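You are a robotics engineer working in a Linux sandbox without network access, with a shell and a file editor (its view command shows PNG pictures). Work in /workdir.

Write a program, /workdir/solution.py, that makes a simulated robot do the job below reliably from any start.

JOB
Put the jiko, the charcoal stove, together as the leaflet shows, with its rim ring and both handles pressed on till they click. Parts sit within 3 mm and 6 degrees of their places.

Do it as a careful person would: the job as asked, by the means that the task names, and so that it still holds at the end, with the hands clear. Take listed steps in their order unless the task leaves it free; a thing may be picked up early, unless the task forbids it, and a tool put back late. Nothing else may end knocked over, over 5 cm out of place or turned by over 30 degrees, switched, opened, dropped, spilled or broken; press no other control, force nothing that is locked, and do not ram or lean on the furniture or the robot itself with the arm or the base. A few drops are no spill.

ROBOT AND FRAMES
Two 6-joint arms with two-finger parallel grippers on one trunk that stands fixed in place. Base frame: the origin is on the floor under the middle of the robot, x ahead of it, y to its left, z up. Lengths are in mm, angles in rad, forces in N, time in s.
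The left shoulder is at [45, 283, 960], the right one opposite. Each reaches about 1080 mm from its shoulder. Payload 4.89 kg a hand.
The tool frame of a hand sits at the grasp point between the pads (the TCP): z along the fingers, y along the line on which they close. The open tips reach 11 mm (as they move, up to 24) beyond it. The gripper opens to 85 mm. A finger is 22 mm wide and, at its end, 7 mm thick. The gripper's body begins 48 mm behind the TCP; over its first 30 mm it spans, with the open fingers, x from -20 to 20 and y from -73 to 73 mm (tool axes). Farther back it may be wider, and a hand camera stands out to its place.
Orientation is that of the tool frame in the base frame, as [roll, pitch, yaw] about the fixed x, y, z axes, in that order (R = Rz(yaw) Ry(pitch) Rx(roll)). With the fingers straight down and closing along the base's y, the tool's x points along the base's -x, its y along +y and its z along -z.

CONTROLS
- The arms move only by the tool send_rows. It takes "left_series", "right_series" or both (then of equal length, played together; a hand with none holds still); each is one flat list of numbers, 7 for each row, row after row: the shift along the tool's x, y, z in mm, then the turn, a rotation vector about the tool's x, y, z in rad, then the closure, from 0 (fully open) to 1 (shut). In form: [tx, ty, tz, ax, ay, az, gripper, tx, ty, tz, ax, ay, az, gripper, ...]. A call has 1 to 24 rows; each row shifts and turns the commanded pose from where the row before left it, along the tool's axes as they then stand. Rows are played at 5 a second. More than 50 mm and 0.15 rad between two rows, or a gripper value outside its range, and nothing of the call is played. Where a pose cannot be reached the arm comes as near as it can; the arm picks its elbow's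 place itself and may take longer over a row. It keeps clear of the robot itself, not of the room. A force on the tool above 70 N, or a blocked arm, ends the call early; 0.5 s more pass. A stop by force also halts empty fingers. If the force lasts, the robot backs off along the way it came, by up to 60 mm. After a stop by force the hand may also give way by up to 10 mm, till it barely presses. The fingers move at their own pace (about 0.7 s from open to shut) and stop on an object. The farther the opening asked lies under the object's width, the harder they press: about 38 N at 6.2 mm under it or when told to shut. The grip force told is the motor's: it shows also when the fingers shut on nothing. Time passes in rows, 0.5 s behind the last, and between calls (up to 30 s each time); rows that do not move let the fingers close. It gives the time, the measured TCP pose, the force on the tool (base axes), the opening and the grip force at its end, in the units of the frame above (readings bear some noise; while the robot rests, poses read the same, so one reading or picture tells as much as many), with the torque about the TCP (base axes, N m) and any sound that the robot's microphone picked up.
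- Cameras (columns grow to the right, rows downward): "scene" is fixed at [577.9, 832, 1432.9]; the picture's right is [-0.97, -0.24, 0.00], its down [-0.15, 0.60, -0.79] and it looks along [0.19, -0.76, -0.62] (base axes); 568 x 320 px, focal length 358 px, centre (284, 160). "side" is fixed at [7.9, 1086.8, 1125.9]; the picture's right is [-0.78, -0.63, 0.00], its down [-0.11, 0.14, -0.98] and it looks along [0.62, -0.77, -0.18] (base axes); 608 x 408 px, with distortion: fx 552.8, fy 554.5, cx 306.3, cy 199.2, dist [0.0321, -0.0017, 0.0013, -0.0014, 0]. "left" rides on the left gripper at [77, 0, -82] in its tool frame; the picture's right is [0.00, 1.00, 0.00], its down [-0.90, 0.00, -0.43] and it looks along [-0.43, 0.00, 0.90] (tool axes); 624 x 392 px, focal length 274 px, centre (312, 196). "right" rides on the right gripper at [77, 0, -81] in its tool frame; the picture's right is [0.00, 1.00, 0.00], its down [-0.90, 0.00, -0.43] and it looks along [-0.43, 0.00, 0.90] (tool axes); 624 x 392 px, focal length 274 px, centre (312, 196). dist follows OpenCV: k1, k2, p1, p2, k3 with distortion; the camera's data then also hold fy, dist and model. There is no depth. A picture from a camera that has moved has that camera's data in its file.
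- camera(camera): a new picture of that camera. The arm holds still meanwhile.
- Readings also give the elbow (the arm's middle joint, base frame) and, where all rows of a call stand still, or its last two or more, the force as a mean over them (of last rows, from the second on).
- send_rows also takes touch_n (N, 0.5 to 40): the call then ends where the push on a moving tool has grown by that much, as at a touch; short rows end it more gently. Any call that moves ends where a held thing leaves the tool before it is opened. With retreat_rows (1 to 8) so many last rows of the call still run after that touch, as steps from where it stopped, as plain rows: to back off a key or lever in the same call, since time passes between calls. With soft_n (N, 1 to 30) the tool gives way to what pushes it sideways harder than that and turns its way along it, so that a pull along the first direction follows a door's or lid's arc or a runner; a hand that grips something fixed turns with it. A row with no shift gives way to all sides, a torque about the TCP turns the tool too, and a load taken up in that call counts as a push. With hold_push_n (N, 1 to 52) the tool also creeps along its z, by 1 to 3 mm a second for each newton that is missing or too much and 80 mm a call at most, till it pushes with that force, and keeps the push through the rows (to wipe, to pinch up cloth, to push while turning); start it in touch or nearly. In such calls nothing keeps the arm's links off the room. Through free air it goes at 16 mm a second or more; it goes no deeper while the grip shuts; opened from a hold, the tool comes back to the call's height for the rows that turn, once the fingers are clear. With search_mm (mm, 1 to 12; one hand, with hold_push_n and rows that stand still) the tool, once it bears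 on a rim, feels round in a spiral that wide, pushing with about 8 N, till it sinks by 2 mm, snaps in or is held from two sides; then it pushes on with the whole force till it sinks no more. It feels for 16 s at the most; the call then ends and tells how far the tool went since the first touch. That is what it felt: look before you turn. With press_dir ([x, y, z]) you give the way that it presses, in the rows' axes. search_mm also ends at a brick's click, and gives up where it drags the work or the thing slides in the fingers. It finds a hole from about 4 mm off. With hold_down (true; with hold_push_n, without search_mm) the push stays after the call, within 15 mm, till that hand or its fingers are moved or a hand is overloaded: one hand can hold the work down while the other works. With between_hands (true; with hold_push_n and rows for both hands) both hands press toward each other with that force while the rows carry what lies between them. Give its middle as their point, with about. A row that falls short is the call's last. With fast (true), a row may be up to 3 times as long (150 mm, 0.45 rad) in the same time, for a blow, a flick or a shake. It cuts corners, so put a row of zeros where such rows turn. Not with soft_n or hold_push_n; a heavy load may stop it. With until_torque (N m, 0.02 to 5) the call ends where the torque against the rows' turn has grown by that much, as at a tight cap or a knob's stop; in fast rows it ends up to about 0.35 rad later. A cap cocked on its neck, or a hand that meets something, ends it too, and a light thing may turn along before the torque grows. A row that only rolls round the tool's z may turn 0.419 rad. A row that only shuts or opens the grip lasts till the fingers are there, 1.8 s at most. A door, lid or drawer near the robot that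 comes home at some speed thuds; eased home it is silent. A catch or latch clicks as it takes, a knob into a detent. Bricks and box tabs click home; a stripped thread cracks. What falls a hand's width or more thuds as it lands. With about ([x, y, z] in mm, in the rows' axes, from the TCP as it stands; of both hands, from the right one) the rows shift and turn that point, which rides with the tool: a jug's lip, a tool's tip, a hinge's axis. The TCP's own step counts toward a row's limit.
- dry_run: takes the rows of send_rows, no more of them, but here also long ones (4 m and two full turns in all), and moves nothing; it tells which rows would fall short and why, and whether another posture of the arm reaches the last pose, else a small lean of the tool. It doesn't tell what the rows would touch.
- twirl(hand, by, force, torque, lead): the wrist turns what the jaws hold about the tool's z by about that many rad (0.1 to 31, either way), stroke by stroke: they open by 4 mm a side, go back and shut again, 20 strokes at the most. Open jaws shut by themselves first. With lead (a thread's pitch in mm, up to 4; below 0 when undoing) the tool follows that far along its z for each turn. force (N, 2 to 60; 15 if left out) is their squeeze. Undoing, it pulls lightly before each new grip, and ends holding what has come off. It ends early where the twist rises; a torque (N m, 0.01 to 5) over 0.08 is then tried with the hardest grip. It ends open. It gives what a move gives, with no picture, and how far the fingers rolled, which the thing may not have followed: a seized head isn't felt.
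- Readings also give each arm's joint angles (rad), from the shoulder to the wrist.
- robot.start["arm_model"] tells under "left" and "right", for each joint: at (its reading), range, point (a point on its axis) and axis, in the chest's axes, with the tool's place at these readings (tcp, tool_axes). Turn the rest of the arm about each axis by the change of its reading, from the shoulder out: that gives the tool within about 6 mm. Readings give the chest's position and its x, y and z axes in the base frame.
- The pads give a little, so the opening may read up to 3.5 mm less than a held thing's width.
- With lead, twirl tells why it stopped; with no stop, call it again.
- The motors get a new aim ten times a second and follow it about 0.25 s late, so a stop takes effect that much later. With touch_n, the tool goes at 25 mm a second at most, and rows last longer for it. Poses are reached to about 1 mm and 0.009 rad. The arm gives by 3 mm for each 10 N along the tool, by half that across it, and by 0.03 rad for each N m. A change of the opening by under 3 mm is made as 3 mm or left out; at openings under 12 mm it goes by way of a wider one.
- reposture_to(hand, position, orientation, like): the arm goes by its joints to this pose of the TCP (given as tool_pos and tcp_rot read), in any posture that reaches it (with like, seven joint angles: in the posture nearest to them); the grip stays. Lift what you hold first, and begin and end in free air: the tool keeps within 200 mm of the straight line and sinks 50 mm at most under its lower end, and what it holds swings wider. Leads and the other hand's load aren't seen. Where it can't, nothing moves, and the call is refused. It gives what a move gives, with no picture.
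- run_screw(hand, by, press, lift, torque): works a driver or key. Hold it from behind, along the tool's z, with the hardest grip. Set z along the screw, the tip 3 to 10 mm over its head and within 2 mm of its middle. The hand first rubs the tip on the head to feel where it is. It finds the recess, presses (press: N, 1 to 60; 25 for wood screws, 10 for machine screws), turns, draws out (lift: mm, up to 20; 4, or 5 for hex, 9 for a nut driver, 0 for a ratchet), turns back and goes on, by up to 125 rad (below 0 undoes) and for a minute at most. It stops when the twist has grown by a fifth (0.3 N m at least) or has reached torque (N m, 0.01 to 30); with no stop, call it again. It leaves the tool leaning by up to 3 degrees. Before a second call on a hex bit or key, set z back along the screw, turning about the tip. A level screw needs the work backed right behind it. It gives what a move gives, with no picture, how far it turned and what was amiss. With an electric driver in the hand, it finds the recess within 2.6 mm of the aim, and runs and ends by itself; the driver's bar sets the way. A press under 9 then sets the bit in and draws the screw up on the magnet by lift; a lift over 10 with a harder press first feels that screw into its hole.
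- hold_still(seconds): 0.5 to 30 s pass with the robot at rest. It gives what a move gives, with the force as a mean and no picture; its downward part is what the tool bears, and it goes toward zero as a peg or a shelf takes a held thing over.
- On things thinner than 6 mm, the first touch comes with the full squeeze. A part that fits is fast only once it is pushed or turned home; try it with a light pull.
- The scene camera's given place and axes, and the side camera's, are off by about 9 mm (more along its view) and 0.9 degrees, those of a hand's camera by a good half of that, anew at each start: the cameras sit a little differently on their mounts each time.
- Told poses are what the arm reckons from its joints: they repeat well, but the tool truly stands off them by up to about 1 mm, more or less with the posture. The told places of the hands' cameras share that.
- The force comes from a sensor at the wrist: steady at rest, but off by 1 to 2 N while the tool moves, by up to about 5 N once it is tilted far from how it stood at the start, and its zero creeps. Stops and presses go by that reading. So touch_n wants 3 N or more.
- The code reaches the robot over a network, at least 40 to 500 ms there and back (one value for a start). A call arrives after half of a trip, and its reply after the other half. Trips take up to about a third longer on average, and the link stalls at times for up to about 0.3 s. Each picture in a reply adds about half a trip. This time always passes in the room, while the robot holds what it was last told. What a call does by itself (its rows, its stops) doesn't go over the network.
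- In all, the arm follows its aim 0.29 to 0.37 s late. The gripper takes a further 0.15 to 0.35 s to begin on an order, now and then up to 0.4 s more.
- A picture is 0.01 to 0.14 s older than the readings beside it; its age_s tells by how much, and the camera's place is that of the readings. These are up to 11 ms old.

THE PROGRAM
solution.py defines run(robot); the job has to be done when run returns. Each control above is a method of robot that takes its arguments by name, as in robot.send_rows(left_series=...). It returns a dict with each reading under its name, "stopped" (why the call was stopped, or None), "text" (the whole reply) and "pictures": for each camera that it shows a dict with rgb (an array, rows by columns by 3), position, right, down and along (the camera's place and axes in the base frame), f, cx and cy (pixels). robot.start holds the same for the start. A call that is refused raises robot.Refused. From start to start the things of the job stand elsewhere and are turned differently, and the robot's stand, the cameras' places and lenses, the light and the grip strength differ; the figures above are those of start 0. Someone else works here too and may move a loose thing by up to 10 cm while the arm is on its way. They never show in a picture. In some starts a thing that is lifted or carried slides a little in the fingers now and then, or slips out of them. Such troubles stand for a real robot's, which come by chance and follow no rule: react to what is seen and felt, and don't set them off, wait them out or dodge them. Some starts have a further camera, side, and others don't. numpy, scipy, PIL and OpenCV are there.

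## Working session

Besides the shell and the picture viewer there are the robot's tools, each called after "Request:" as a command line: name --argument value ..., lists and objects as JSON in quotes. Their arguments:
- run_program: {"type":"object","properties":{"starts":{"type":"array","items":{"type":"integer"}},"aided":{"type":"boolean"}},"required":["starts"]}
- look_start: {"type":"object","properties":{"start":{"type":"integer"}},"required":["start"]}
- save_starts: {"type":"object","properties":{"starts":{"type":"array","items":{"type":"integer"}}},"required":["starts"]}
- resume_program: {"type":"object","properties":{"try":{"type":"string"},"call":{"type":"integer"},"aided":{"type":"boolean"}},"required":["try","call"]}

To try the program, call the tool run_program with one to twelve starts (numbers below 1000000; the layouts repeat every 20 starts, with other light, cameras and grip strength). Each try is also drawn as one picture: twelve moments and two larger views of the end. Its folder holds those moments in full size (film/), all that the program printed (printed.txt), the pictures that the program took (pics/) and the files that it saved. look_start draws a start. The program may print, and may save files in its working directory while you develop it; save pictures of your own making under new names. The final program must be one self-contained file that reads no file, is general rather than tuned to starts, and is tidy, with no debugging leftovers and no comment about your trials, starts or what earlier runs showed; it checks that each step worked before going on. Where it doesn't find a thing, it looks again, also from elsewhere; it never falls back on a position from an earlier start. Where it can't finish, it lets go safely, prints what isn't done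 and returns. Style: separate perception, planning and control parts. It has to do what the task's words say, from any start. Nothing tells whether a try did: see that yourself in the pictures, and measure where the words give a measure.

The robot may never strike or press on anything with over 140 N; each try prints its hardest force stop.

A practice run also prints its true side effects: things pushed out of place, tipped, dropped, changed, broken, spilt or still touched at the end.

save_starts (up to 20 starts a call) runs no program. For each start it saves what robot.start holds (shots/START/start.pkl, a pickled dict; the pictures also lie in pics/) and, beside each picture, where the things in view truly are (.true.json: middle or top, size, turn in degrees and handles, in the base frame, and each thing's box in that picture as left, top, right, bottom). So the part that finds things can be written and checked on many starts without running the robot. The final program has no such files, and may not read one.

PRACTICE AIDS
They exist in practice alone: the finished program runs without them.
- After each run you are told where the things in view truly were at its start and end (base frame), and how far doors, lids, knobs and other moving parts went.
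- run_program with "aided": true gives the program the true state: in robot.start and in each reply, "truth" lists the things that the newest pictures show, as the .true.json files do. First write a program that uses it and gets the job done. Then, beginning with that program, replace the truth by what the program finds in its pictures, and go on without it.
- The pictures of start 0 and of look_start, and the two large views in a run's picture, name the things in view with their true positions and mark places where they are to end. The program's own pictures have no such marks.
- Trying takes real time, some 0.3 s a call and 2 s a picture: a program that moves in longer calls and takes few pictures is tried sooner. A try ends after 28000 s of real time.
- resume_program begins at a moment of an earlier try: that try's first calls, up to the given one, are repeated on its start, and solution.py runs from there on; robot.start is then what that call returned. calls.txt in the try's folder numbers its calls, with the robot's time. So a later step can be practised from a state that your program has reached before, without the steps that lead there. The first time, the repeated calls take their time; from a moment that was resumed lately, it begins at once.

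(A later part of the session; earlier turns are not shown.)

```bash
cd /workdir; cat src/50_planning.py
```

```text
# =====================================================================================
# Planning: free paths, viewpoints, grips and hand-overs
# =====================================================================================

class Obstacles:
    """What one arm has to keep clear of: the table, the far side of the work area, things and the other arm.

    without: things to leave out (with the body, all that is on it);
    partner: the poses of the other arm's tool, if not the one that it has now.
    """

    def __init__(self, world, arm, without=(), partner=None):
        self.world, self.arm, self.table, self.far = world, arm, world.table, world.far
        other = world.other(arm)
        without = [arm.load, *without, *(world.seated() if world.body in without else ())]
        things = [(thing.kind.shape, thing.pose) for thing in world.besides(*without)]
        limbs = [placed for tool in ([other.pose] if partner is None else partner) for placed in other.shapes(tool)]
        loads = [(other.load.kind.shape, tool @ other.hold) for tool in partner or () if other.load is not None]
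        self.opaque = things + limbs
        self.placed = [(shape, inv(place), extra) for group, extra in ((things, 0.0), (limbs, 6.0), (loads, 0.0))
                       for shape, place in group]
        self.centres = np.array([apply(place, shape.middle) for shape, place in things + limbs + loads])
        self.radii = np.array([shape.radius for shape, _, _ in self.placed])

    def distance(self, points, far=24.0):
        flat = points.reshape(-1, 3)
        height = flat[:, 2] - self.table
        d = np.minimum(np.minimum(height, np.maximum(self.far - flat[:, 0], height - 300)), far)
        for i, near in within(self.centres, self.radii + far, flat):
            shape, back, extra = self.placed[i]
            d[near] = np.minimum(d[near], shape.distance(apply(back, flat[near]), far + extra) - extra)
        return d.reshape(points.shape[:-1])

    def clearance(self, poses, width=None, carried=None, every=1):
        """For each tool pose, the smallest gap left by the hand, the carried points and the links.

        With `every` above one, only so many of the points are tried: a quick upper bound.
        """
        poses = np.reshape(poses, (-1, 4, 4))
        points = hand_points(round(self.arm.width if width is None else width))
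        if carried is not None:
            points = np.concatenate([points, carried])
        centres, radii = self.arm.balls(poses)
        return np.minimum(self.distance(apply_each(poses, points[::every])).min(axis=1),
                          (self.distance(centres, radii.max() + 34.0) - radii - 10).min(axis=1))


def arms_apart(world, arm, poses, partner=None, width=None):
    """The smallest gap between the arm at these tool poses and the other arm."""
    obstacles = Obstacles(world, arm, world.things, partner)
    obstacles.table = -np.inf
    return obstacles.clearance(poses, width, carried_points(arm)).min()


def carried_points(arm):
    return None if arm.load is None else apply(arm.hold, arm.load.kind.shape.skin(8)[0])


def leg_length(a, b):
    """A length (mm) for a move between two sets of arm coordinates; a radian counts as 250 mm."""
    return np.linalg.norm((b - a) * [1, 1, 1, 250, 250, 250], axis=-1)


def leg_rows(arm, a, b, step):
    """The tool poses, one a row, of a leg that starts and ends gently."""
    for count in itertools.count(max(1, int(leg_length(a, b) / step))):
        pace = np.minimum(np.minimum(np.arange(count), np.arange(count)[::-1]) * 0.35 + 0.3, 1)
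        poses = arm.tool_poses(a + np.outer(np.r_[0, np.cumsum(pace)] / pace.sum(), b - a))
        if (np.array([gap(p, q) for p, q in zip(poses, poses[1:])]) <= (step, step / 6)).all():
            return list(poses[1:])


def plan_route(obstacles, goal, margin=14.0):
    """A free path of the arm from where it is to the goal, as tool poses, or None."""
    arm = obstacles.arm
    carried = carried_points(arm)
    start, end = arm.coordinates([arm.pose, goal])
    room = obstacles.clearance([arm.pose, goal], carried=carried) - 1.5
    least_slack = min(arm.slack([arm.pose, goal]).min(), 0) - 0.04

    def over_table(poses):
        return obstacles.world.margin(apply_each(np.array(poses), carried).mean(axis=1)).min()

    def free(a, b):
        line = np.linspace(a, b, int(leg_length(a, b) / 16) + 2)
        poses = arm.tool_poses(line)
        if arm.slack(poses).min() < least_slack:
            return False
        if carried is not None and over_table(poses) < min(over_table([arm.pose, goal]), 80) - 30:
            return False
        needed = np.minimum(room[0] + 0.1 * leg_length(line, start), room[1] + 0.1 * leg_length(line, end)).clip(max=margin)
        return all((obstacles.clearance(poses, carried=carried, every=every) >= needed).all() for every in (12, 1))

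    def lifted(point, height, back):
        inward = unit((arm.SHOULDER * arm.mirror.diagonal()[:3] - point[:3]) * [1, 1, 0])
        return np.r_[point[:3] + back * inward + max(0.0, height - point[2]) * Z, point[3:]]

    def detours():
        yield []
        for height, back in itertools.product(obstacles.table + np.array([130, 190, 250, 310, 380]), (0, 70)):
            a, b = lifted(start, height, back), lifted(end, height, back)
            yield from ([a], [b], [a, b])
        dice = np.random.default_rng(0)
        for _ in range(120):
            height = obstacles.table + dice.uniform(200, 420)
            a, b = lifted(start, height, dice.uniform(0, 120)), lifted(end, height, dice.uniform(0, 120))
            middle = a + dice.uniform(0, 1, 6) * (b - a) + np.r_[dice.normal(0, (70, 110, 30)), dice.normal(0, 0.2, 3)]
            yield [a, middle, b][dice.integers(2):2 + dice.integers(2)]

    for vias in detours():
        legs = [(a, b) for a, b in zip([start, *vias], [*vias, end]) if leg_length(a, b) > 0.01]
        if all(free(a, b) for a, b in legs):
            return [p for a, b in legs for p in leg_rows(arm, a, b, 46 if arm.load is None else 32)] or [goal]
    return None


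def plan_view(world, arm, targets, distance, earlier=(), elevations=(80, 60, 42), partner=None):
    """A path to a pose from which the hand's camera sees the target points.

    It looks, as far as it can, across the `earlier` directions of view. Returns None if there is no such pose.
    """
    obstacles = Obstacles(world, arm, partner=partner)
    centre = targets.mean(axis=0)
    aim = turn(X, -9) @ inv(arm.mount)  # puts the target above the fingers in the picture
    choices = list(itertools.product((1.0, 1.3), elevations, range(0, 360, 20), range(0, 360, 45)))
    directions = np.array([-heading(azimuth) * np.cos(np.radians(up)) - Z * np.sin(np.radians(up))
                           for _, up, azimuth, _ in choices])
    poses = np.array([frame(centre - along * distance * scale, along, heading(azimuth + 90)) @ turn(Z, roll) @ aim
                      for (scale, _, azimuth, roll), along in zip(choices, directions)])
    cost = leg_length(arm.coordinates(poses), arm.coordinates(arm.pose)) + 800 * np.array([c[0] for c in choices])
    for along in earlier:
        cost += 25 * np.maximum(0, 55 - np.degrees(np.arccos(np.clip(directions @ along, -1, 1))))
    if earlier:
        cost -= 900 * np.abs(directions @ np.linalg.svd([*earlier, 0.3 * Z])[2][-1])
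    order = np.argsort(cost)
    order = order[arm.slack(poses[order]) > 0.03]
    batches = (order[begin:begin + 30] for begin in range(0, len(order), 30))
    found = []
    for i in (i for batch in batches for i in batch[obstacles.clearance(poses[batch], every=12) > 18]):
        if found and (cost[i] > min(found)[0] and len(found) >= 6 or len(found) >= 100):
            break
        if obstacles.clearance(poses[i])[0] > 18:
            eye = (poses[i] @ arm.mount)[:3, 3]
            seen = unblocked(obstacles.opaque, eye, targets, 12.0).mean()
            found.append((cost[i] + 2500 * (1 - seen), i))
    for _, i in sorted(found)[:4]:
        path = plan_route(obstacles, poses[i])
        if path:
            return path
    return None


def survey_poses(arm, seed):
    """Tool poses from which one hand's camera sees its half of the table from all sides; a seed varies them."""
    poses, dice = [], np.random.default_rng(seed)
    for eye, target in (((600, 480), (790, 430)), ((740, 720), (790, 330)), ((890, 430), (720, 350)),
                        ((800, 270), (830, -30)), ((580, 160), (850, 20)), ((700, 70), (790, 430))):
        eye, target = (np.array([x, y * arm.outward, z]) for (x, y), z in ((eye, 1150.0), (target, 760.0)))
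        if seed:
            eye, target = eye + dice.uniform(-60, 60, 3) * [1, 1, 0], target + dice.uniform(-120, 120, 3) * [1, 1, 0]
        poses.append(frame(eye, target - eye, np.cross(Z, target - eye)) @ inv(arm.mount))
    return [tool for tool in poses if arm.slack(tool)[0] > 0]


def strain(arm, poses, least=0.03):
    """A cost for each tool pose: endless out of reach, rising with the lean and toward the ends of the ranges."""
    flat = np.reshape(poses, (-1, 4, 4))
    slack = arm.slack(flat)
    cost = np.arccos(np.clip(-flat[:, 2, 2], -1, 1)) + 6 * np.maximum(0.3 - slack, 0)
    return np.where(slack > least, cost, np.inf).reshape(np.shape(poses)[:-2])


def crowding(room, least=1.2, enough=6.0):
    """A cost for the smallest of these gaps."""
    room = np.min(room)
    return 2 * max(enough - room, 0) / enough if room >= least else np.inf


def cheapest(costs, surcharge, tries=600):
    """The least total, and its index, of an array of costs and a surcharge that is slow to work out."""
    best = np.inf, None
    for flat in np.argsort(costs, axis=None)[:tries]:
        index = np.unravel_index(flat, costs.shape)
        if costs[index] >= best[0]:
            break
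        best = min(best, (costs[index] + surcharge(*index), index), key=first)
    return best


class Handling:
    """What it costs one arm to handle a thing with each of some grips.

    The costs of reach come as arrays over the grips; those of room, which take longer, for one grip at a time.
    places: the poses through which the thing is taken, from where it is gripped to where it is let go.
    For a part that is in the hand already, less room and reach will do than are planned for beforehand.
    """

    def __init__(self, world, arm, thing, ways, places):
        self.world, self.arm, self.shape, self.grips, self.places = world, arm, world.whole(thing), ways, np.array(places)
        self.tools = np.array([grip.tool for grip in ways])
        self.obstacles = Obstacles(world, arm, [thing], partner=())
        self.taking_room = functools.cache(self.taking_room)
        self.snagged = sum(self.tools[:, :3, 2] @ snag > 0.92 for snag in thing.snags)
        self.least_room, self.least_slack = (-2.0, -0.04) if thing is arm.load else (0.5, 0.04)

    def taking(self):
        poses = self.places[:, None] @ self.tools
        poses = np.concatenate([poses, poses[[0, -1]] @ shift(z=-STANDOFF)])
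        return strain(self.arm, poses).max(axis=0) + [grip.cost for grip in self.grips] + 1.5 * self.snagged

    def own_room(self, n):
        """The gap between the open hand and the thing itself."""
        grip = self.grips[n]
        points = apply_each(grip.approach(), hand_points(round(grip.opening)))
        return self.shape.distance(points.reshape(-1, 3)).min() if grip.width else np.inf

    def taking_room(self, n):
        grip, clearance = self.grips[n], self.obstacles.clearance
        cost = crowding(clearance(self.places @ grip.tool, grip.width))
        for place in self.places[[0, -1]][:len(self.places)]:
            cost = cost if np.isinf(cost) else max(cost, crowding(clearance(place @ grip.approach(), grip.opening)))
        return cost if np.isinf(cost) else cost + crowding(self.own_room(n))

    def seating(self, seat):
        """The costs of reach for each grip and each of the seat's poses."""
        poses = (self.world.body.pose @ seat.stations()[[0, -1], None] @ seat.poses)[:, None] @ self.tools[:, None]
        starts = self.arm.coordinates(self.places[0] @ self.tools)[:, None]
        travel = leg_length(starts, self.arm.coordinates(poses[0]).reshape(*poses.shape[1:3], 6)) / 700
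        unfit = [[0 if grip.for_seating else np.inf] for grip in self.grips]
        poses = np.concatenate([poses, poses[1:] @ shift(z=-STANDOFF)])
        return strain(self.arm, poses, self.least_slack).max(axis=0) + travel + unfit

    def seating_room(self, seat, n, m):
        grip, places = self.grips[n], self.world.body.pose @ seat.stations() @ seat.poses[m]
        cost = crowding(self.obstacles.clearance(places[-1] @ grip.approach(), grip.opening), self.least_room)
        if np.isfinite(cost):
            cost = max(cost, crowding(self.obstacles.clearance(places @ grip.tool, grip.width), self.least_room))
        blockers = [(seat.kind.shape, np.eye(4)), (fingers_shape(round(grip.width)), grip.tool)]
        return cost + 0.7 * (not unblocked(blockers, (grip.tool @ self.arm.mount)[:3, 3], seat.tip[None], 14.0)[0])

    def best_seating(self, seat, n=0):
        return cheapest(self.seating(seat)[n], functools.partial(self.seating_room, seat, n))


class Fitting:
    """The way of an arm's load into its seat, to the given pose in the body's frame, by the latest measurements."""

    def __init__(self, world, arm, seat, place):
        self.world, self.arm, self.seat, self.place = world, arm, seat, place

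    def tool(self, back, above=0.0):
        """The tool's pose with the part this far before its place."""
        return self.world.body.pose @ self.seat.before(back, above) @ self.place @ self.arm.grip.tool

    def course(self):
        """The tool's poses from before the opening till it has let go and drawn back."""
        end = self.tool(self.seat.short)
        return [self.tool(self.seat.start), end, end @ shift(z=-STANDOFF)]

    @property
    def tip(self):
        return apply(self.arm.hold, self.seat.tip)

    @property
    def way(self):
        return self.world.body.pose[:3, :3] @ self.seat.way

    @property
    def remaining(self):
        return (apply(self.tool(0), self.tip) - apply(self.arm.pose, self.tip)) @ self.way


def plan_seating(world, arm, seat):
    """The pose, in the body's frame, in which the arm can seat its load as it holds it; or None."""
    index = Handling(world, arm, arm.load, [arm.grip], [arm.load.pose]).best_seating(seat)[1]
    return None if index is None else seat.poses[index]


def plan_pick(world, thing, seat, leeway=0.0):
    """An arm and a grip with which to seat the part or, failing that, to hand it over; or None.

    leeway: how far the finger tips may stop short where they meet what the part lies on.
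    """
    handlings = [Handling(world, arm, thing, thing.kind.grips, [shift(z=leeway) @ thing.pose]) for arm in world.arms]
    taking = np.array([handling.taking() for handling in handlings])

    def seating_room(a, n, m):
        cost = handlings[a].taking_room(n)
        return cost if np.isinf(cost) else cost + handlings[a].seating_room(seat, n, m)

    index = cheapest(taking[..., None] + [handling.seating(seat) for handling in handlings], seating_room, 3000)[1]
    if index is not None:
        return world.arms[index[0]], thing.kind.grips[index[1]]
    order = (np.unravel_index(flat, taking.shape) for flat in np.argsort(taking, axis=None)[:np.isfinite(taking).sum()])
    free = ((world.arms[a], thing.kind.grips[n]) for a, n in order if np.isfinite(handlings[a].taking_room(n)))
    return next((choice for choice in itertools.islice(free, 40) if plan_handover(world, *choice, thing, seat)), None)


def plan_handover(world, giver, given, thing, seat):
    """Where to hold out a part that is held with the given grip, and the grip for the other hand; or None."""
    taker = world.other(giver)
    handling = Handling(world, taker, thing, [grip for grip in thing.kind.grips if grip.for_seating], [thing.pose])
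    seating = handling.seating(seat)
    spread_of_hands = np.arccos(np.clip(handling.tools[:, :3, 2] @ given.tool[:3, 2], -1, 1))
    costs = seating.min(axis=1) + [grip.cost for grip in handling.grips] + np.abs(spread_of_hands - 1.7)
    meetings = {}

    def surcharge(n):
        grip = handling.grips[n]
        points = apply_each(inv(given.tool) @ grip.approach(), hand_points(round(grip.opening))).reshape(-1, 3)
        cost = crowding(hand_shape(round(given.opening)).distance(points), 3, 10)
        if np.isfinite(cost):
            cost += crowding(handling.own_room(n))
        if np.isfinite(cost):
            cost += cheapest(seating[n], functools.partial(handling.seating_room, seat, n))[0] - seating[n].min()
        if np.isfinite(cost):
            meetings[n] = plan_meeting(world, thing, {giver: given, taker: grip})
            cost += 0 if meetings[n] is not None else np.inf
        return cost

    index = cheapest(costs, surcharge, 150)[1]
    return None if index is None else (meetings[index[0]], handling.grips[index[0]])


def plan_meeting(world, thing, hands):
    """A pose of the part, low over the table, at which both arms can hold it with their grips; or None."""
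    left, right = (hands[arm].tool[:3, 2] for arm in world.arms)
    into_v = inv(frame(thing.kind.shape.middle, right - left, right + left + 1e-3))
    spots = itertools.product(world.top.low[0] + np.array([110, 190]), range(-360, 361, 90),
                              world.table + np.array([130, 200, 280]))
    turns = [turn(Z, yaw) @ turn(Y, pitch) @ turn(X, roll) @ frame((0, 0, 0), Y, -Z) @ into_v
             for yaw, pitch, roll in itertools.product((0, -30, 30), (0, -30, -60), (0, -20, 20))]
    places = (np.array([pose(spot) for spot in spots])[:, None] @ turns).reshape(-1, 4, 4)
    costs = sum(strain(arm, places[:, None] @ grip.approach()[[0, -1]]).max(axis=1) for arm, grip in hands.items())
    obstacles = {arm: Obstacles(world, arm, [thing], partner=()) for arm in hands}
    skin = thing.kind.shape.skin(8)[0]

    def room(i):
        for arm, grip in hands.items():
            if obstacles[arm].clearance(places[i] @ grip.approach(), grip.opening, apply(inv(grip.tool), skin)).min() < 16:
                return np.inf
        return 0 if links_apart({arm: places[i] @ grip.tool for arm, grip in hands.items()}) > 25 else np.inf

    index = cheapest(costs + (places[:, 2, 3] - world.table) / 100, room, 120)[1]
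    return None if index is None else places[index]


def links_apart(tools):
    """The smallest gap between the links of the two arms with their tools at these poses."""
    (a, radii_a), (b, radii_b) = (arm.balls(tool) for arm, tool in tools.items())
    return (cdist(a[0], b[0]) - radii_a[:, None] - radii_b).min()


def plan_hands(world, thing, ways, places, count):
    """Grips, by arm, for one hand or for two on opposite sides that follow a thing through the places; or None."""
    handlings = [Handling(world, arm, thing, ways, places) for arm in world.arms]
    costs = np.array([handling.taking() for handling in handlings])
    if count == 1:
        index = cheapest(costs, lambda a, n: handlings[a].taking_room(n))[1]
        return None if index is None else {world.arms[index[0]]: ways[index[1]]}
    points = np.array([grip.point[:2] for grip in ways])
    opposite = cdist(points, -points, "chebyshev") < 1
    pairs = np.argwhere(opposite & np.isfinite(costs[0])[:, None] & np.isfinite(costs[1]))

    def room(i):
        n, m = pairs[i]
        cost = handlings[0].taking_room(n) + handlings[1].taking_room(m)
        for place in places if np.isfinite(cost) else ():
            poses = place @ ways[n].approach()[[0, -1]]
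            apart = arms_apart(world, world.arms[0], poses, [place @ ways[m].tool], ways[n].opening)
            cost = max(cost, crowding(apart, 8, 20))
        return cost

    index = cheapest(costs[0, pairs[:, 0]] + costs[1, pairs[:, 1]], room, 3000)[1]
    return None if index is None else {arm: ways[n] for arm, n in zip(world.arms, pairs[index])}


def plan_stand(world):
    """Where the body should stand: near the robot, its mouth toward it and room all round. None if it does."""
    body = world.body
    obstacles = Obstacles(world, world.arms[0], [body], partner=())
    obstacles.table = -np.inf
    runway = Shape(box(-45, 45, -300, -105, 4, 60)).skin(15)[0]
    points = np.concatenate([BODY_SHAPE.skin(15)[0], runway])

    def distance_cost(place):
        return (abs(place[0, 3] - world.top.low[0] - 215) + 0.4 * abs(place[1, 3])
                + 2 * max(abs(wrap(bearing(place[:3, 0]) + 90)) - 8, 0))

    def room_cost(place):
        room = obstacles.distance(apply(place, points), 60.0).min()
        return 2 * (60 - room) if room > 8 else np.inf

    places = [shift(world.top.low[0] + x, y, world.table) @ turn(Z, -90)
              for x in range(190, 320, 25) for y in range(-220, 221, 20)]
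    cost, index = cheapest(np.array([distance_cost(place) for place in places]), lambda i: room_cost(places[i]))
    return None if distance_cost(body.pose) + room_cost(body.pose) <= cost + 40 else places[index[0]]


def plan_carry(world, goal):
    """Poses that take the body to the goal, or as far toward it as one grip allows, and the two grips; or None."""
    start = world.body.pose
    obstacles = Obstacles(world, world.arms[0], [world.body], partner=())
    obstacles.table = -np.inf
    skin = BODY_SHAPE.skin(15)[0]
    rotation = wrap(bearing(goal[:3, 0]) - bearing(start[:3, 0]))
    for most, share in itertools.product((100, 65, 45, 25, 0), (1.0, 0.5)):
        degrees, move = np.clip(rotation, -most, most), share * (goal[:3, 3] - start[:3, 3])
        count = int(max(abs(degrees) / 4, np.linalg.norm(move) / 10)) + 2
        places = np.array([pose(s * move) @ start @ turn(Z, s * degrees) for s in np.linspace(0, 1, count)])
        room = obstacles.distance(apply_each(places, skin)).min(axis=1)
        if room.min() > min(room[0] - 1, 5):
            hands = plan_hands(world, world.body, BODY.grips, places[[0, count // 2, -1]], 2)
            if hands:
                return places, hands
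    return None


def plan_exit(world, arm):
    """The tool pose to which a part is drawn clear of where it lay: upward, or along itself out of a socket."""
    for seat in SEATS:
        depth = seat.depth(world.on_body(arm.load)) if seat.kind is arm.load.kind else 0
        if depth:
            return pose(world.body.pose[:3, :3] @ seat.before(depth + 15)[:3, 3]) @ arm.pose
    obstacles, carried = Obstacles(world, arm), carried_points(arm)
    exits = [np.array([pose(way * share) @ arm.pose for share in (0.1, 0.2, 0.4, 0.7, 1.0)])
             for way in (45 * Z, 45 * arm.load.pose[:3, 2], 45 * Z - 25 * arm.pose[:3, 2])]
    merits = [obstacles.clearance(poses, carried=carried).min() - 1.5 * i - 100 * (arm.slack(poses).min() < 0)
              for i, poses in enumerate(exits)]
    return exits[np.argmax(merits)][-1]


def plan_set_down(world, arm):
    """A path that takes the load to just over a free spot of the table, or None."""
    obstacles, carried = Obstacles(world, arm), carried_points(arm)
    lowest = apply(arm.pose, np.concatenate([carried, hand_points(round(arm.width))]))[:, 2].min()
    moves = np.array([(x, y, world.table + 25 - lowest, yaw)
                      for x in range(-300, 301, 30) for y in range(-600, 601, 30) for yaw in (0, -45, 45, -90, 90)])
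    poses = np.array([pose(move[:3]) @ about(arm.load.middle, turn(Z, move[3])) @ arm.pose for move in moves])
    margins = world.margin(apply_each(poses, carried[::len(carried) // 12])).reshape(len(poses), -1).min(axis=1)
    costs = np.where((margins > 50) & (arm.slack(poses) > 0.03), np.linalg.norm(moves[:, [0, 1, 3]], axis=1), np.inf)
    order = np.argsort(costs)[:np.isfinite(costs).sum()]
    free = (poses[i] for i in order if obstacles.clearance(poses[i], carried=carried)[0] > 14)
    return next(filter(None, (plan_route(obstacles, goal, 8.0) for goal in itertools.islice(free, 0, 40, 10))), None)
```

```bash
cd /workdir; cat src/30_parts.py; cat dev/S.sh; cat dev/wrap.py
```

```text
# =====================================================================================
# The parts: their shapes, their places on the stove and the ways to grip them
# =====================================================================================

# The body's frame: on its axis at table level, the mouth toward -y, the handles along x.
REST_SOCKETS = [turn(Z, azimuth) @ shift(111.0) for azimuth in (90, 210, 330)]
HANDLE_SOCKETS = [turn(Z, azimuth) @ shift(128.2) for azimuth in (0, 180)]
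STANDING = turn(X, 90)  # stands an outline in x, y up into x, z
BOARD_THICKNESS = 9.0

BODY_SHAPE = Shape(
    Lathe([(0, 0), (95, 0), (70, 59.5), (93, 118), (90, 118), (67, 59.5), (0, 59.5)], tint="green"),
    Prism([rectangle(-30, 30, 0, 40), rectangle(-27.1, 27.1, 4.6, 37.5)], 70, 105, STANDING, "green"),
    box(-26.6, 26.6, -33.7, 33.7, 59.4, 59.6),
    *[sleeve((14.6, 14.6), (10.4, 10.4), 84.8, 107.7, place, "black") for place in REST_SOCKETS],
    *[box(-29, -7.3, -3.9, 3.9, 88, 99, place, "black") for place in REST_SOCKETS],
    *[sleeve((10.8, 26.6), (6.4, 23), 71.8, 94.7, place, "black") for place in HANDLE_SOCKETS],
    *[box(-51, -5.4, -3.9, 3.9, 76.3, 87.4, place, "black") for place in HANDLE_SOCKETS])
PAN_SHAPE = Shape(
    Prism([rectangle(-26, 26, 0, 131), rectangle(-24, 24, 0.01, 130.9)], 0.5, 27.8, tint="mirror"),
    Prism([[(-26, 131), (26, 131), (23.3, 137), (-23.3, 137)]], 3, 25.5, tint="mirror"),
    box(-24, 24, 0, 131, 0.5, 3, tint="steel"),
    box(-32.6, 32.6, -2.4, 0, 0, 38, tint="black"),
    box(-6.9, 6.9, -30, -2.4, 8, 30.6, tint="wood"))
LINER_SHAPE = Shape(Lathe([(75.3, 75), (87.5, 75), (64, 0), (40, 0), (40, 11.6), (55.7, 11.6)], tint="clay"))
GRATE_SHAPE = Shape(Lathe([(0, 0), (53, 0), (53, 5.5), (7.8, 5.5), (7.8, 29.4), (0, 29.4)], tint="black"))
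RING_SHAPE = Shape(Lathe([(73.5, 28), (97.5, 28), (97.5, 0), (94.5, 0), (94.5, 25), (73.5, 25)], tint="steel"))
REST_SHAPE = Shape(Prism([[(-4, 0), (4, 0), (4, 64.4), (-56, 64.4), (-56, 50), (-4, 50)]], -4, 4, STANDING, "black"))
HANDLE_SHAPE = Shape(
    rod(10, -39.5, 39.5, STANDING, "wood"),
    box(-3.9, 3.9, -13.1, 13.1, -30, -9, tint="steel"),
    box(-1.7, 1.7, -10.3, 10.3, -52, -30, tint="steel"))
HANDLE_STANDS = [shift(x, -105, BOARD_THICKNESS) for x in (30, 95)]
REST_STANDS = [shift(x, -120, BOARD_THICKNESS) for x in (-57, 30, 117)]
LINER_BOARD_SHAPE = Shape(box(-140, 140, -160, 160, 0, BOARD_THICKNESS, tint="board"),
                          *[sleeve((13, 30), (6.4, 23), 0, 24, place, "board") for place in HANDLE_STANDS])
RIM_BOARD_SHAPE = Shape(box(-135, 135, -160, 160, 0, BOARD_THICKNESS, tint="board"),
                        *[sleeve((17, 17), (10.4, 10.4), 0, 24, place, "board") for place in REST_STANDS])

STANDOFF = 60.0  # how far before a grip the hand stops for a last look


class Grip:
    """A way to hold a part or, with no width, to press on it with the shut finger tips.

    contact: a frame between the pads, turned like the tool; beyond: how far the tips reach past it;
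    cost: how much worse it is than the best grip; for_seating: whether the part may be put in place so.
    """

    def __init__(self, contact, width, beyond, cost, for_seating):
        self.point, self.width, self.cost, self.for_seating = contact[:3, 3], width, cost, for_seating
        self.tool = contact @ shift(z=beyond - finger_reach(width))  # in the part's frame
        self.opening = min(width + 16, FULL_OPENING) if width else 0.0

    def is_filled(self, width):
        """Whether shut fingers that read this width can still hold the part."""
        return width > self.width - min(4.5, 0.8 * self.width)

    def approach(self):
        """Tool poses in the part's frame, from the grip back to where the hand stands off."""
        return self.tool @ np.array([shift(z=-back) for back in (0, 14, 32, STANDOFF)])


def grips(point, fingers, closing, width, beyond, leans, cost=0.0, for_seating=True, places=(np.eye(4),)):
    """Grips at a point, repeated at each of the places, leaning about the closing line, the camera on either side."""
    contact = frame(point, fingers, np.cross(closing, fingers))
    return [Grip(place @ contact @ turn(Y, lean) @ turn(Z, flip), width, beyond, cost + min(abs(lean), 60) / 40,
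                 for_seating) for place in places for lean in leans for flip in (0, 180)]


def around(axis, step, start=0, end=360):
    return [turn(axis, degrees) for degrees in np.arange(start, end, step)]


ANY_LEAN = range(-180, 180, 15)
SOME_LEAN = (0, -15, 15, -30, 30)
BODY_GRIPS = [
    *grips((87.5, 0, 107.8), (-0.366, 0, -0.93), (0.93, 0, -0.366), 3, 11, SOME_LEAN, places=around(Z, 10)),
    *grips((0, 0, 83), -Z, Y, 26.6, 7, range(-75, 76, 15), 2, places=HANDLE_SOCKETS)]
PAN_GRIPS = [
    *grips((0, -18, 19), -Z, X, 14, 8, ANY_LEAN),
    *grips((0, -18, 18), Y, Z, 21.5, 5, range(-90, 91, 15), 2, False),
    *grips((0, 0, 14), -Z, X, 51.6, 7, ANY_LEAN, 0, False, [shift(y=45), shift(y=90)]),
    *grips((0, 0, 14), Y, Z, 26, 20, (-90, 90), 2, False, [shift(y=60)])]
LINER_GRIPS = [
    *grips((77.2, 0, 61.6), (-0.299, 0, -0.954), (0.954, 0, -0.299), 14, 15, SOME_LEAN, places=around(Z, 20)),
    *grips((53.5, 0, 5), Z, X, 28, 6, SOME_LEAN, 2, False, around(Z, 30))]
GRATE_GRIPS = [
    *grips((0, 0, 19), -Z, Y, 15.6, 8, (0, -12, 12, -24, 24), places=around(Z, 30)),
    *grips((42, 0, 2.85), -X, Z, 5.7, 11, SOME_LEAN, 2, False, around(Z, 30))]
RING_GRIPS = [
    *grips((85.5, 0, 24), -Z, X, 24, 6, (0, -12, 12, -24, 24), places=around(Z, 20)),
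    *grips((96, 0, 8), Z, X, 3, 12, SOME_LEAN, 2, False, around(Z, 30))]
REST_GRIPS = [
    *grips((1.5, 0, 56), -Z, Y, 8, 9, ANY_LEAN),
    *grips((-7, 0, 59), -Z, Y, 8, 6, ANY_LEAN, 1),
    *grips((-42, 0, 58), -Z, Y, 8, 6, ANY_LEAN, 2, False),
    *grips((0, 0, 14), -Z, Y, 8, 6, ANY_LEAN, 2, False),
    *[grip for beyond, cost in ((2.5, 1), (0.5, 2)) for grip in (
        *grips((0, 0, 57.2), X, Z, 14.4, beyond, (-90, 90), cost, False, [shift(-28), shift(-44)]),
        *grips((0, 0, 0), Z, X, 8, beyond, (-90, 90), cost, False, [shift(z=12), shift(z=28)]))]]
HANDLE_GRIPS = [
    *grips((0, 0, 0), -Z, Y, 79, 3, ANY_LEAN, 1),
    *[grip for along in (0, -12, 12, -27, 27) for roll in range(-180, 180, 15)
      for grip in grips((0, along, 0), -Z, X, 20, 7.5, SOME_LEAN + (-45, 45), abs(along) / 10 + min(abs(roll), 45) / 30,
                        abs(roll) <= 30, [turn(Y, roll)])],
    *grips((0, 0, -24), -Z, Y, 26, 3.5, (-105, -90, -75, 75, 90, 105), 0, False)]
RING_PRESSES = grips((85.5, 0, 28), -Z, Y, 0, 0, (0, -12, 12, -24, 24), places=[
    place @ about((85.5, 0, 28), turn(X, sway)) for place in around(Z, 15) for sway in (0, -15, 15)])
HANDLE_PRESSES = grips((0, 0, 10), -Z, X, 0, 0, (0, -10, 10, -20, 20), places=around(Z, 45))


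class Kind:
    """What is known of a sort of thing.

    resting: the ways it can lie, each kept as a pose over the surface that bears it;
    turns: changes of pose that only its smaller features give away; twins: those that only its edges do;
    is_round: whether turning it about its z changes nothing; tilt: how far it may lean out of a way of lying;
    stands: for a board, the kinds that may stand in its holders, and their poses there.
    """

    def __init__(self, name, shape, resting, ways_to_grip=(), turns=(), twins=(), is_round=False, tilt=10.0, stands=()):
        self.name, self.shape, self.grips, self.stands = name, shape, ways_to_grip, stands
        self.turns, self.twins, self.is_round, self.tilt = turns, twins, is_round, tilt
        self.resting = [shift(z=-apply(way, shape.skin(4)[0])[:, 2].min()) @ way for way in resting]


UPRIGHT, OVER = np.eye(4), turn(X, 180)
BODY = Kind("body", BODY_SHAPE, [UPRIGHT], BODY_GRIPS, turns=around(Z, 10, 10), twins=around(Z, 60, 60), tilt=0.3)
PAN = Kind("ash pan", PAN_SHAPE, around(Y, 90), PAN_GRIPS, turns=[about((0, 68, 14), turn(Z, 180))],
           twins=[about((0, 68, 15), change) for change in around(Y, 90, 90)])
LINER = Kind("clay liner", LINER_SHAPE, [UPRIGHT, OVER, turn(X, 72.5)], LINER_GRIPS, is_round=True)
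GRATE = Kind("grate", GRATE_SHAPE, [UPRIGHT, turn(X, 152)], GRATE_GRIPS, twins=[about((0, 0, 3), OVER)], is_round=True)
RING = Kind("rim ring", RING_SHAPE, [UPRIGHT, OVER], RING_GRIPS, twins=[about((0, 0, 14), OVER)], is_round=True)
REST = Kind("pot rest", REST_SHAPE, [*around(X, 90), turn(Y, -43), turn(Y, 90)], REST_GRIPS,
            twins=[about((-26, 0, 58), turn(Z, 180)), about((-1, 0, 60), turn((1, 0, 1), 180))])
HANDLE = Kind("handle", HANDLE_SHAPE, [turn(X, 54), *(turn(Y, a) for a in (0, 35, 81, 100))], HANDLE_GRIPS,
              turns=around(Y, 15, 15))
PARTS = (LINER, GRATE, RING, PAN, REST, HANDLE)
BOARDS = [
    Kind("liner board", LINER_BOARD_SHAPE, [UPRIGHT], tilt=0.3, stands=[(HANDLE, p @ shift(z=54)) for p in HANDLE_STANDS]),
    Kind("rim board", RIM_BOARD_SHAPE, [UPRIGHT], tilt=0.3, stands=[(REST, p) for p in REST_STANDS])]


class Seat:
    """A part's place on the stove.

    poses: the part's poses there, all equally right, in the body's frame; way: the direction in which it goes in;
    entry: how far before its place its tip (a point of the part) meets the opening;
    aiming: how far before the opening it is last measured; hover: how high over that it is clear of the stove;
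    short: how far before its place the fingers may have to let go of it; lift: how high it goes in over its place;
    play: for a part that is guided by a socket, how far it can turn there about each axis;
    presses: ways to press it till it clicks, and hands: how many that takes;
    tolerance: how far (mm, degrees) from its place it may be measured.
    """

    def __init__(self, kind, poses, entry, tip, way=-Z, aiming=10.0, hover=45.0, short=0.0, lift=0.0, play=None,
                 presses=(), hands=0, tolerance=(2.4, 4.5), which=""):
        self.name = f"{which} {kind.name}".strip()
        self.kind, self.poses, self.entry, self.tip, self.way = kind, np.array(poses), entry, np.array(tip, float), way
        self.start, self.hover, self.short, self.lift = entry + aiming, hover, short, lift
        self.play, self.presses, self.hands, self.tolerance = play, presses, hands, tolerance

    def before(self, distance, above=0.0):
        """The shift from the place back along the way in."""
        return pose((self.lift + above) * Z - distance * self.way)

    def stations(self):
        """The shifts at which the part passes on its way in: high over the entry, before it, half in and let go."""
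        return np.array([self.before(self.start, self.hover), self.before(self.start),
                         self.before((self.entry + self.short) / 2), self.before(self.short)])

    def holds(self, relative, refits=0):
        """Whether a part at this pose in the body's frame counts as in its place.

        A small error that outlasts fitting the part again is more and more likely one of measuring.
        """
        return bool(np.all(np.less_equal(self.error(relative), np.add(self.tolerance, 0.4 * refits))))

    def error(self, relative):
        """How far (mm, degrees) a pose in the body's frame is from this place."""
        middle = self.kind.shape.middle
        if self.kind.is_round:
            degrees = angle_between(relative[:3, 2], Z)
        else:
            degrees = min(gap(relative, place)[1] for place in self.poses)
        return np.linalg.norm(apply(relative, middle) - apply(self.poses[0], middle)), degrees

    def depth(self, relative):
        """How far a part at this pose in the body's frame reaches into the opening; zero if it lies beside it."""
        offset = apply(relative, self.tip) - apply(self.poses[0], self.tip)
        along = offset @ self.way
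        return max(self.entry + along, 0.0) if np.linalg.norm(offset - along * self.way) < 10 and along < 10 else 0.0


SEATS = [  # in the leaflet's order
    Seat(PAN, [shift(0, -105.5, 5.4)], 137, (0, 137, 25), way=Y, lift=1.5, hover=120.0, play=(0.4, 0.5, 0.4)),
    Seat(LINER, shift(z=59.5) @ around(Z, 15), 40, (0, 0, 12), short=17),
    Seat(GRATE, shift(z=71.4) @ around(Z, 15), 6, (0, 0, 6), aiming=68, hover=15.0, tolerance=(4.5, 4.5)),
    Seat(RING, shift(z=110) @ around(Z, 15), 8, (0, 0, 28), short=6, presses=RING_PRESSES, hands=2),
    *[Seat(REST, [socket @ shift(z=88)], 19.7, (0, 0, 0), short=3, play=(2, 2, 4), which=which)
      for socket, which in zip(REST_SOCKETS, ("back", "left", "right"))],
    *[Seat(HANDLE, socket @ shift(z=124.7) @ around(Z, 180), 22, (0, 0, -52), short=3, hover=55.0, play=(2, 2, 3),
           presses=HANDLE_PRESSES, hands=1, which=which) for socket, which in zip(HANDLE_SOCKETS, ("right", "left"))]]


class Thing:
    """One thing of some kind, where it is believed to be."""

    def __init__(self, kind, place):
        self.kind, self.pose = kind, place
        self.seat = None  # set once it is on the stove
        self.clicked = False
        self.lost = False  # whether the last pictures failed to show it
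        self.tries = 0  # how often a hand has gone for it
        self.refits = 0  # how often it was put on the stove and then found out of its place
        self.snags = []  # the directions, in its own frame, in which fingers have failed to grip it

    @property
    def middle(self):
        return apply(self.pose, self.kind.shape.middle)

    def points(self, count=40):
        points = self.kind.shape.skin(self.kind.shape.radius / 9)[0]
        return apply(self.pose, points[::max(1, len(points) // count)])


S () 
{ 
    awk -v a=$2 -v b=$3 '{n=substr($0,2,3)+0} n>=a&&n<=b' runs/$1/log.txt | grep -v "see body\|fine body" | cut -c1-190 | sed 's/ cpu *[0-9]*\]/]/; s/stopped in row//; s/the commanded pose is now the measured one//; s/  */ /g'
}


# ---- development wrapper
import pickle,time,glob,os,traceback
np.set_printoptions(precision=1,suppress=True,linewidth=200)
ALLK=[BODY,PAN,LINER,GRATE,RING,REST,HANDLE,*BOARDS]
NAMES=dict(zip(ALLK,['jiko body','ash pan','clay liner','iron grate','rim ring','pot rest','wooden handle','liner board','rim board']))
MID={BODY:(0,6.9,59),PAN:(0,51.5,19),HANDLE:(0,0,-21)}
D=type('D',(),dict(t=0.,calls=0,truth=[],pics=[],log=[],job=None,depth=0,seen={},step=-1))
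def say(*a):
    with open('log.txt','a') as f: print(f'[{D.calls:3d} {D.t:5.0f}s cpu{time.process_time():4.0f}]',*a,file=f)
    if 'SETBACK' in str(a[0]): print(D.calls,*a[1:],flush=True)
def terr(th):
    n=NAMES.get(th.kind); c=apply(th.pose,np.array(MID.get(th.kind,th.kind.shape.middle))); ts=[t for t in D.truth if t['name']==n]
    if not ts: return f'at {c}'
    t=min(ts,key=lambda t:np.linalg.norm(c-t['centre']))
    return f"err {c-t['centre']} yaw {0 if th.kind.is_round else wrap(bearing(th.pose[:3,0])-t['yaw']):.0f} tilt {angle_between(th.pose[:3,2],Z):.0f}/{t['tilt']}"
def snapshot(w):
    return dict(things=[(ALLK.index(t.kind),t.pose,None if t.seat is None else SEATS.index(t.seat),t.clicked) for t in w.things],table=w.table,top=w.top.a,far=w.far,
        arms=[dict(pose=a.pose,width=a.width,closure=a.closure,mount=a.mount,table_colour=a.table_colour,load=w.things.index(a.load) if a.load in w.things else None,grip=dict(vars(a.grip)) if a.grip else None) for a in w.arms])
def restore(w,s):
    w.things=[]
    for k,p,seat,c in s['things']:
        t=Thing(ALLK[k],p); t.seat=None if seat is None else SEATS[seat]; t.clicked=c; w.things.append(t)
    w.body=next((t for t in w.things if t.kind is BODY),None); w.table=s['table']; w.top=Prism([s['top']],-1,0); w.far=s['far']
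    for a,d in zip(w.arms,s['arms']):
        vars(a).update(d); a.load=None if d['load'] is None else w.things[d['load']]
        if d['grip']: a.grip=Grip.__new__(Grip); vars(a.grip).update(d['grip'])
class Spy:
    def __init__(s,r): s.r=r; s.start=r.start; s.Refused=r.Refused
    def __getattr__(s,name):
        def f(**k):
            D.calls+=1; r=getattr(s.r,name)(**k); D.t=r.get('t',D.t)
            if name=='camera':
                D.truth=list({(t['name'],tuple(t['centre'])):t for t in [u for u in D.truth if D.seen.get(id(u),-9)>=D.calls-2]+list(r.get('truth',[]))}.values())
                for t in r.get('truth',[]): D.seen[id(t)]=D.calls
                D.npic=getattr(D,'npic',0)+1
            elif r.get('stopped') or r.get('heard'):
                h=[h for h in('left','right') if h+'_series' in k]
                say('      ',str(r.get('stopped')).replace('the force on the tool changed by as much as was asked; the commanded pose now lies on the row','TOUCH').split("'s line")[0][:160],'| heard',r.get('heard'),*[f"{x[0]} {np.array(r[x+'_tool_pos'])} F{np.array(r[x+'_force'])} w{r[x+'_width']}" for x in h])
            return r
        return f
_pi=Picture.__init__
def _init(s,photo,arm,arms):
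    _pi(s,photo,arm,arms); s.id=len(D.pics)
    D.pics.append(dict(n=D.npic,call=D.calls,side=arm.side,arms=[(a.pose,a.width) for a in arms],cam={k:v for k,v in photo.items() if k!='rgb'},truth=D.truth))
Picture.__init__=_init
_acc=World.accept
def _accept(s,thing,tries):
    old=thing.pose; r=_acc(s,thing,tries); g=gap(old@pose(thing.kind.shape.middle),thing.pose@pose(thing.kind.shape.middle))
    say(f'    see {thing.kind.name:10s}',' '.join(f'{a:.0f}/{b:.2f}' for a,b,_ in tries),f'moved {g[0]:.1f}mm {g[1]:.1f}d',terr(thing)); return r
World.accept=_accept
_add=World.add
def _add2(s,search,found):
    for a,b,t in found: say(f'    found {t.kind.name:10s} {a:.0f}/{b:.2f}',terr(t))
    _add(s,search,found)
World.add=_add2
def logged(name):
    f=getattr(World,name)
    def g(s,*a):
        def enc(x):
            if isinstance(x,Picture): return ('pic',x.id)
            if isinstance(x,Thing): return ('thing',s.things.index(x))
            if isinstance(x,Kind): return ('kind',ALLK.index(x))
            if isinstance(x,(list,tuple)): return [enc(y) for y in x]
            return x
        D.log.append(dict(name=name,call=D.calls,args=enc(a),state=snapshot(s)))
        ts=a[0] if name=='refine' else [a[0]] if name=='gauge' else []
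        old=[t.pose for t in ts]
        r=f(s,*a)
        if ts:
            for t,o in zip(ts,old):
                m=pose(t.kind.shape.middle); g=gap(o@m,t.pose@m); say(f'    fine {t.kind.name:9s} moved {g[0]:.1f}mm {g[1]:.1f}d',terr(t),'SEAT %.1fmm %.1fd '%t.seat.error(s.on_body(t))+str(apply(s.on_body(t),t.kind.shape.middle)-apply(t.seat.poses[0],t.kind.shape.middle)) if t.seat else '')
        return r
    setattr(World,name,g)
for _n in 'read_scene look_for locate locate_body track refine gauge'.split(): logged(_n)
def desc(arm,T): return f"{arm.side[0]} {T[:3,3]} lean {angle_between(T[:3,2],-Z):.0f} slack {arm.slack(T)[0]:.2f}"
def save(): pickle.dump(dict(pics=D.pics,log=D.log),open('log.pkl','wb'))
def keep(job): pickle.dump(dict(snapshot(job.world),t=D.t,step=D.step,surveys=1),open(f'state_{D.calls}.pkl','wb')); save()
def traced(cls,name,before=None,after=None):
    f=getattr(cls,name)
    def g(s,*a,**k):
        say(f'  {name}',before(s,*a) if before else '')
        try: r=f(s,*a,**k)
        except Setback as e:
            if not hasattr(e,'told'): e.told=1; say('  SETBACK',e)
            raise
        except Exception as e:
            if not hasattr(e,'told'): e.told=1; say('  SETBACK EXC',traceback.format_exc())
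            raise
        if after: after(s,r,*a)
        return r
    setattr(cls,name,g)
traced(Job,'close_in',lambda s,t,h,*a:t.kind.name+' '+' | '.join(f'w{g.width:.0f} pt{g.point} '+desc(a,t.pose@g.tool) for a,g in h.items()),lambda s,r,t,h,*a:say('    widths',[a.width for a in h],[np.round(untwist(inv(t.pose@g.tool)@a.pose)[:3],1) for a,g in h.items()]))
traced(Job,'insert',lambda s,f:(keep(s),setattr(D,'fit',f),desc(f.arm,f.tool(0)))[2])
traced(Job,'aim',None,lambda s,r,f:say('    aimed',f.arm.pose[:3,3],'remaining %.1f'%f.remaining))
traced(Driver,'push',lambda s,a,w,f:f'{f} remaining {D.fit.remaining:.1f}',lambda s,r,a,*k:say(f'    pushed: remaining {D.fit.remaining:.1f}',a.pose[:3,3],a.force))
traced(Job,'hand_over',lambda s,*a:keep(s) or ''); traced(Job,'press_home'); traced(Job,'check'); traced(Job,'set_down'); traced(Job,'find_body'); traced(Job,'survey')
traced(Job,'let_go',lambda s,h:' '.join(f'{a.side[0]} {a.pose[:3,3]} F{a.force} w{a.width}'+(f' remaining {D.fit.remaining:.1f}' if hasattr(D,'fit') and D.fit.arm is a and a.load and a.load.kind is D.fit.seat.kind else '') for a in h))
traced(Job,'fill',lambda s,seat:(setattr(D,'step',SEATS.index(seat)),keep(s),f'======== {seat.kind.name} {SEATS.index(seat)}')[2])
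traced(Job,'stand_body',lambda s:(keep(s),'========')[1]); traced(Job,'read_scene')
traced(Driver,'press',None,lambda s,r,*a:say('    clicked',s.clicked)); traced(Job,'review'); traced(Job,'recover')
_run=Job.run
def run(robot):
    D.t=robot.start.get('t',0); state=None
    if D.t>1:
        for f in sorted(glob.glob('/workdir/runs/*/state_*.pkl')):
            s=pickle.load(open(f,'rb'))
            if abs(s['t']-D.t)<6 and all(np.linalg.norm(d['pose'][:3,3]-robot.start[h+'_tool_pos'])<1 for d,h in zip(s['arms'],('left','right'))): state=s; print('resumed from',f)
    D.job=job=Job(Spy(robot))
    if state:
        restore(job.world,state); job.read_scene=lambda:None; next(job.surveys)
        if state['step']>=0: job.stand_body=lambda:vars(job).pop('stand_body') and None
        fill=job.fill; job.fill=lambda seat:fill(seat) if SEATS.index(seat)>=state['step'] else None
    try: job.run()
    except Exception: traceback.print_exc(); print(traceback.format_exc())
    save(); import resource; say('END rss',resource.getrusage(0).ru_maxrss//1024)
```

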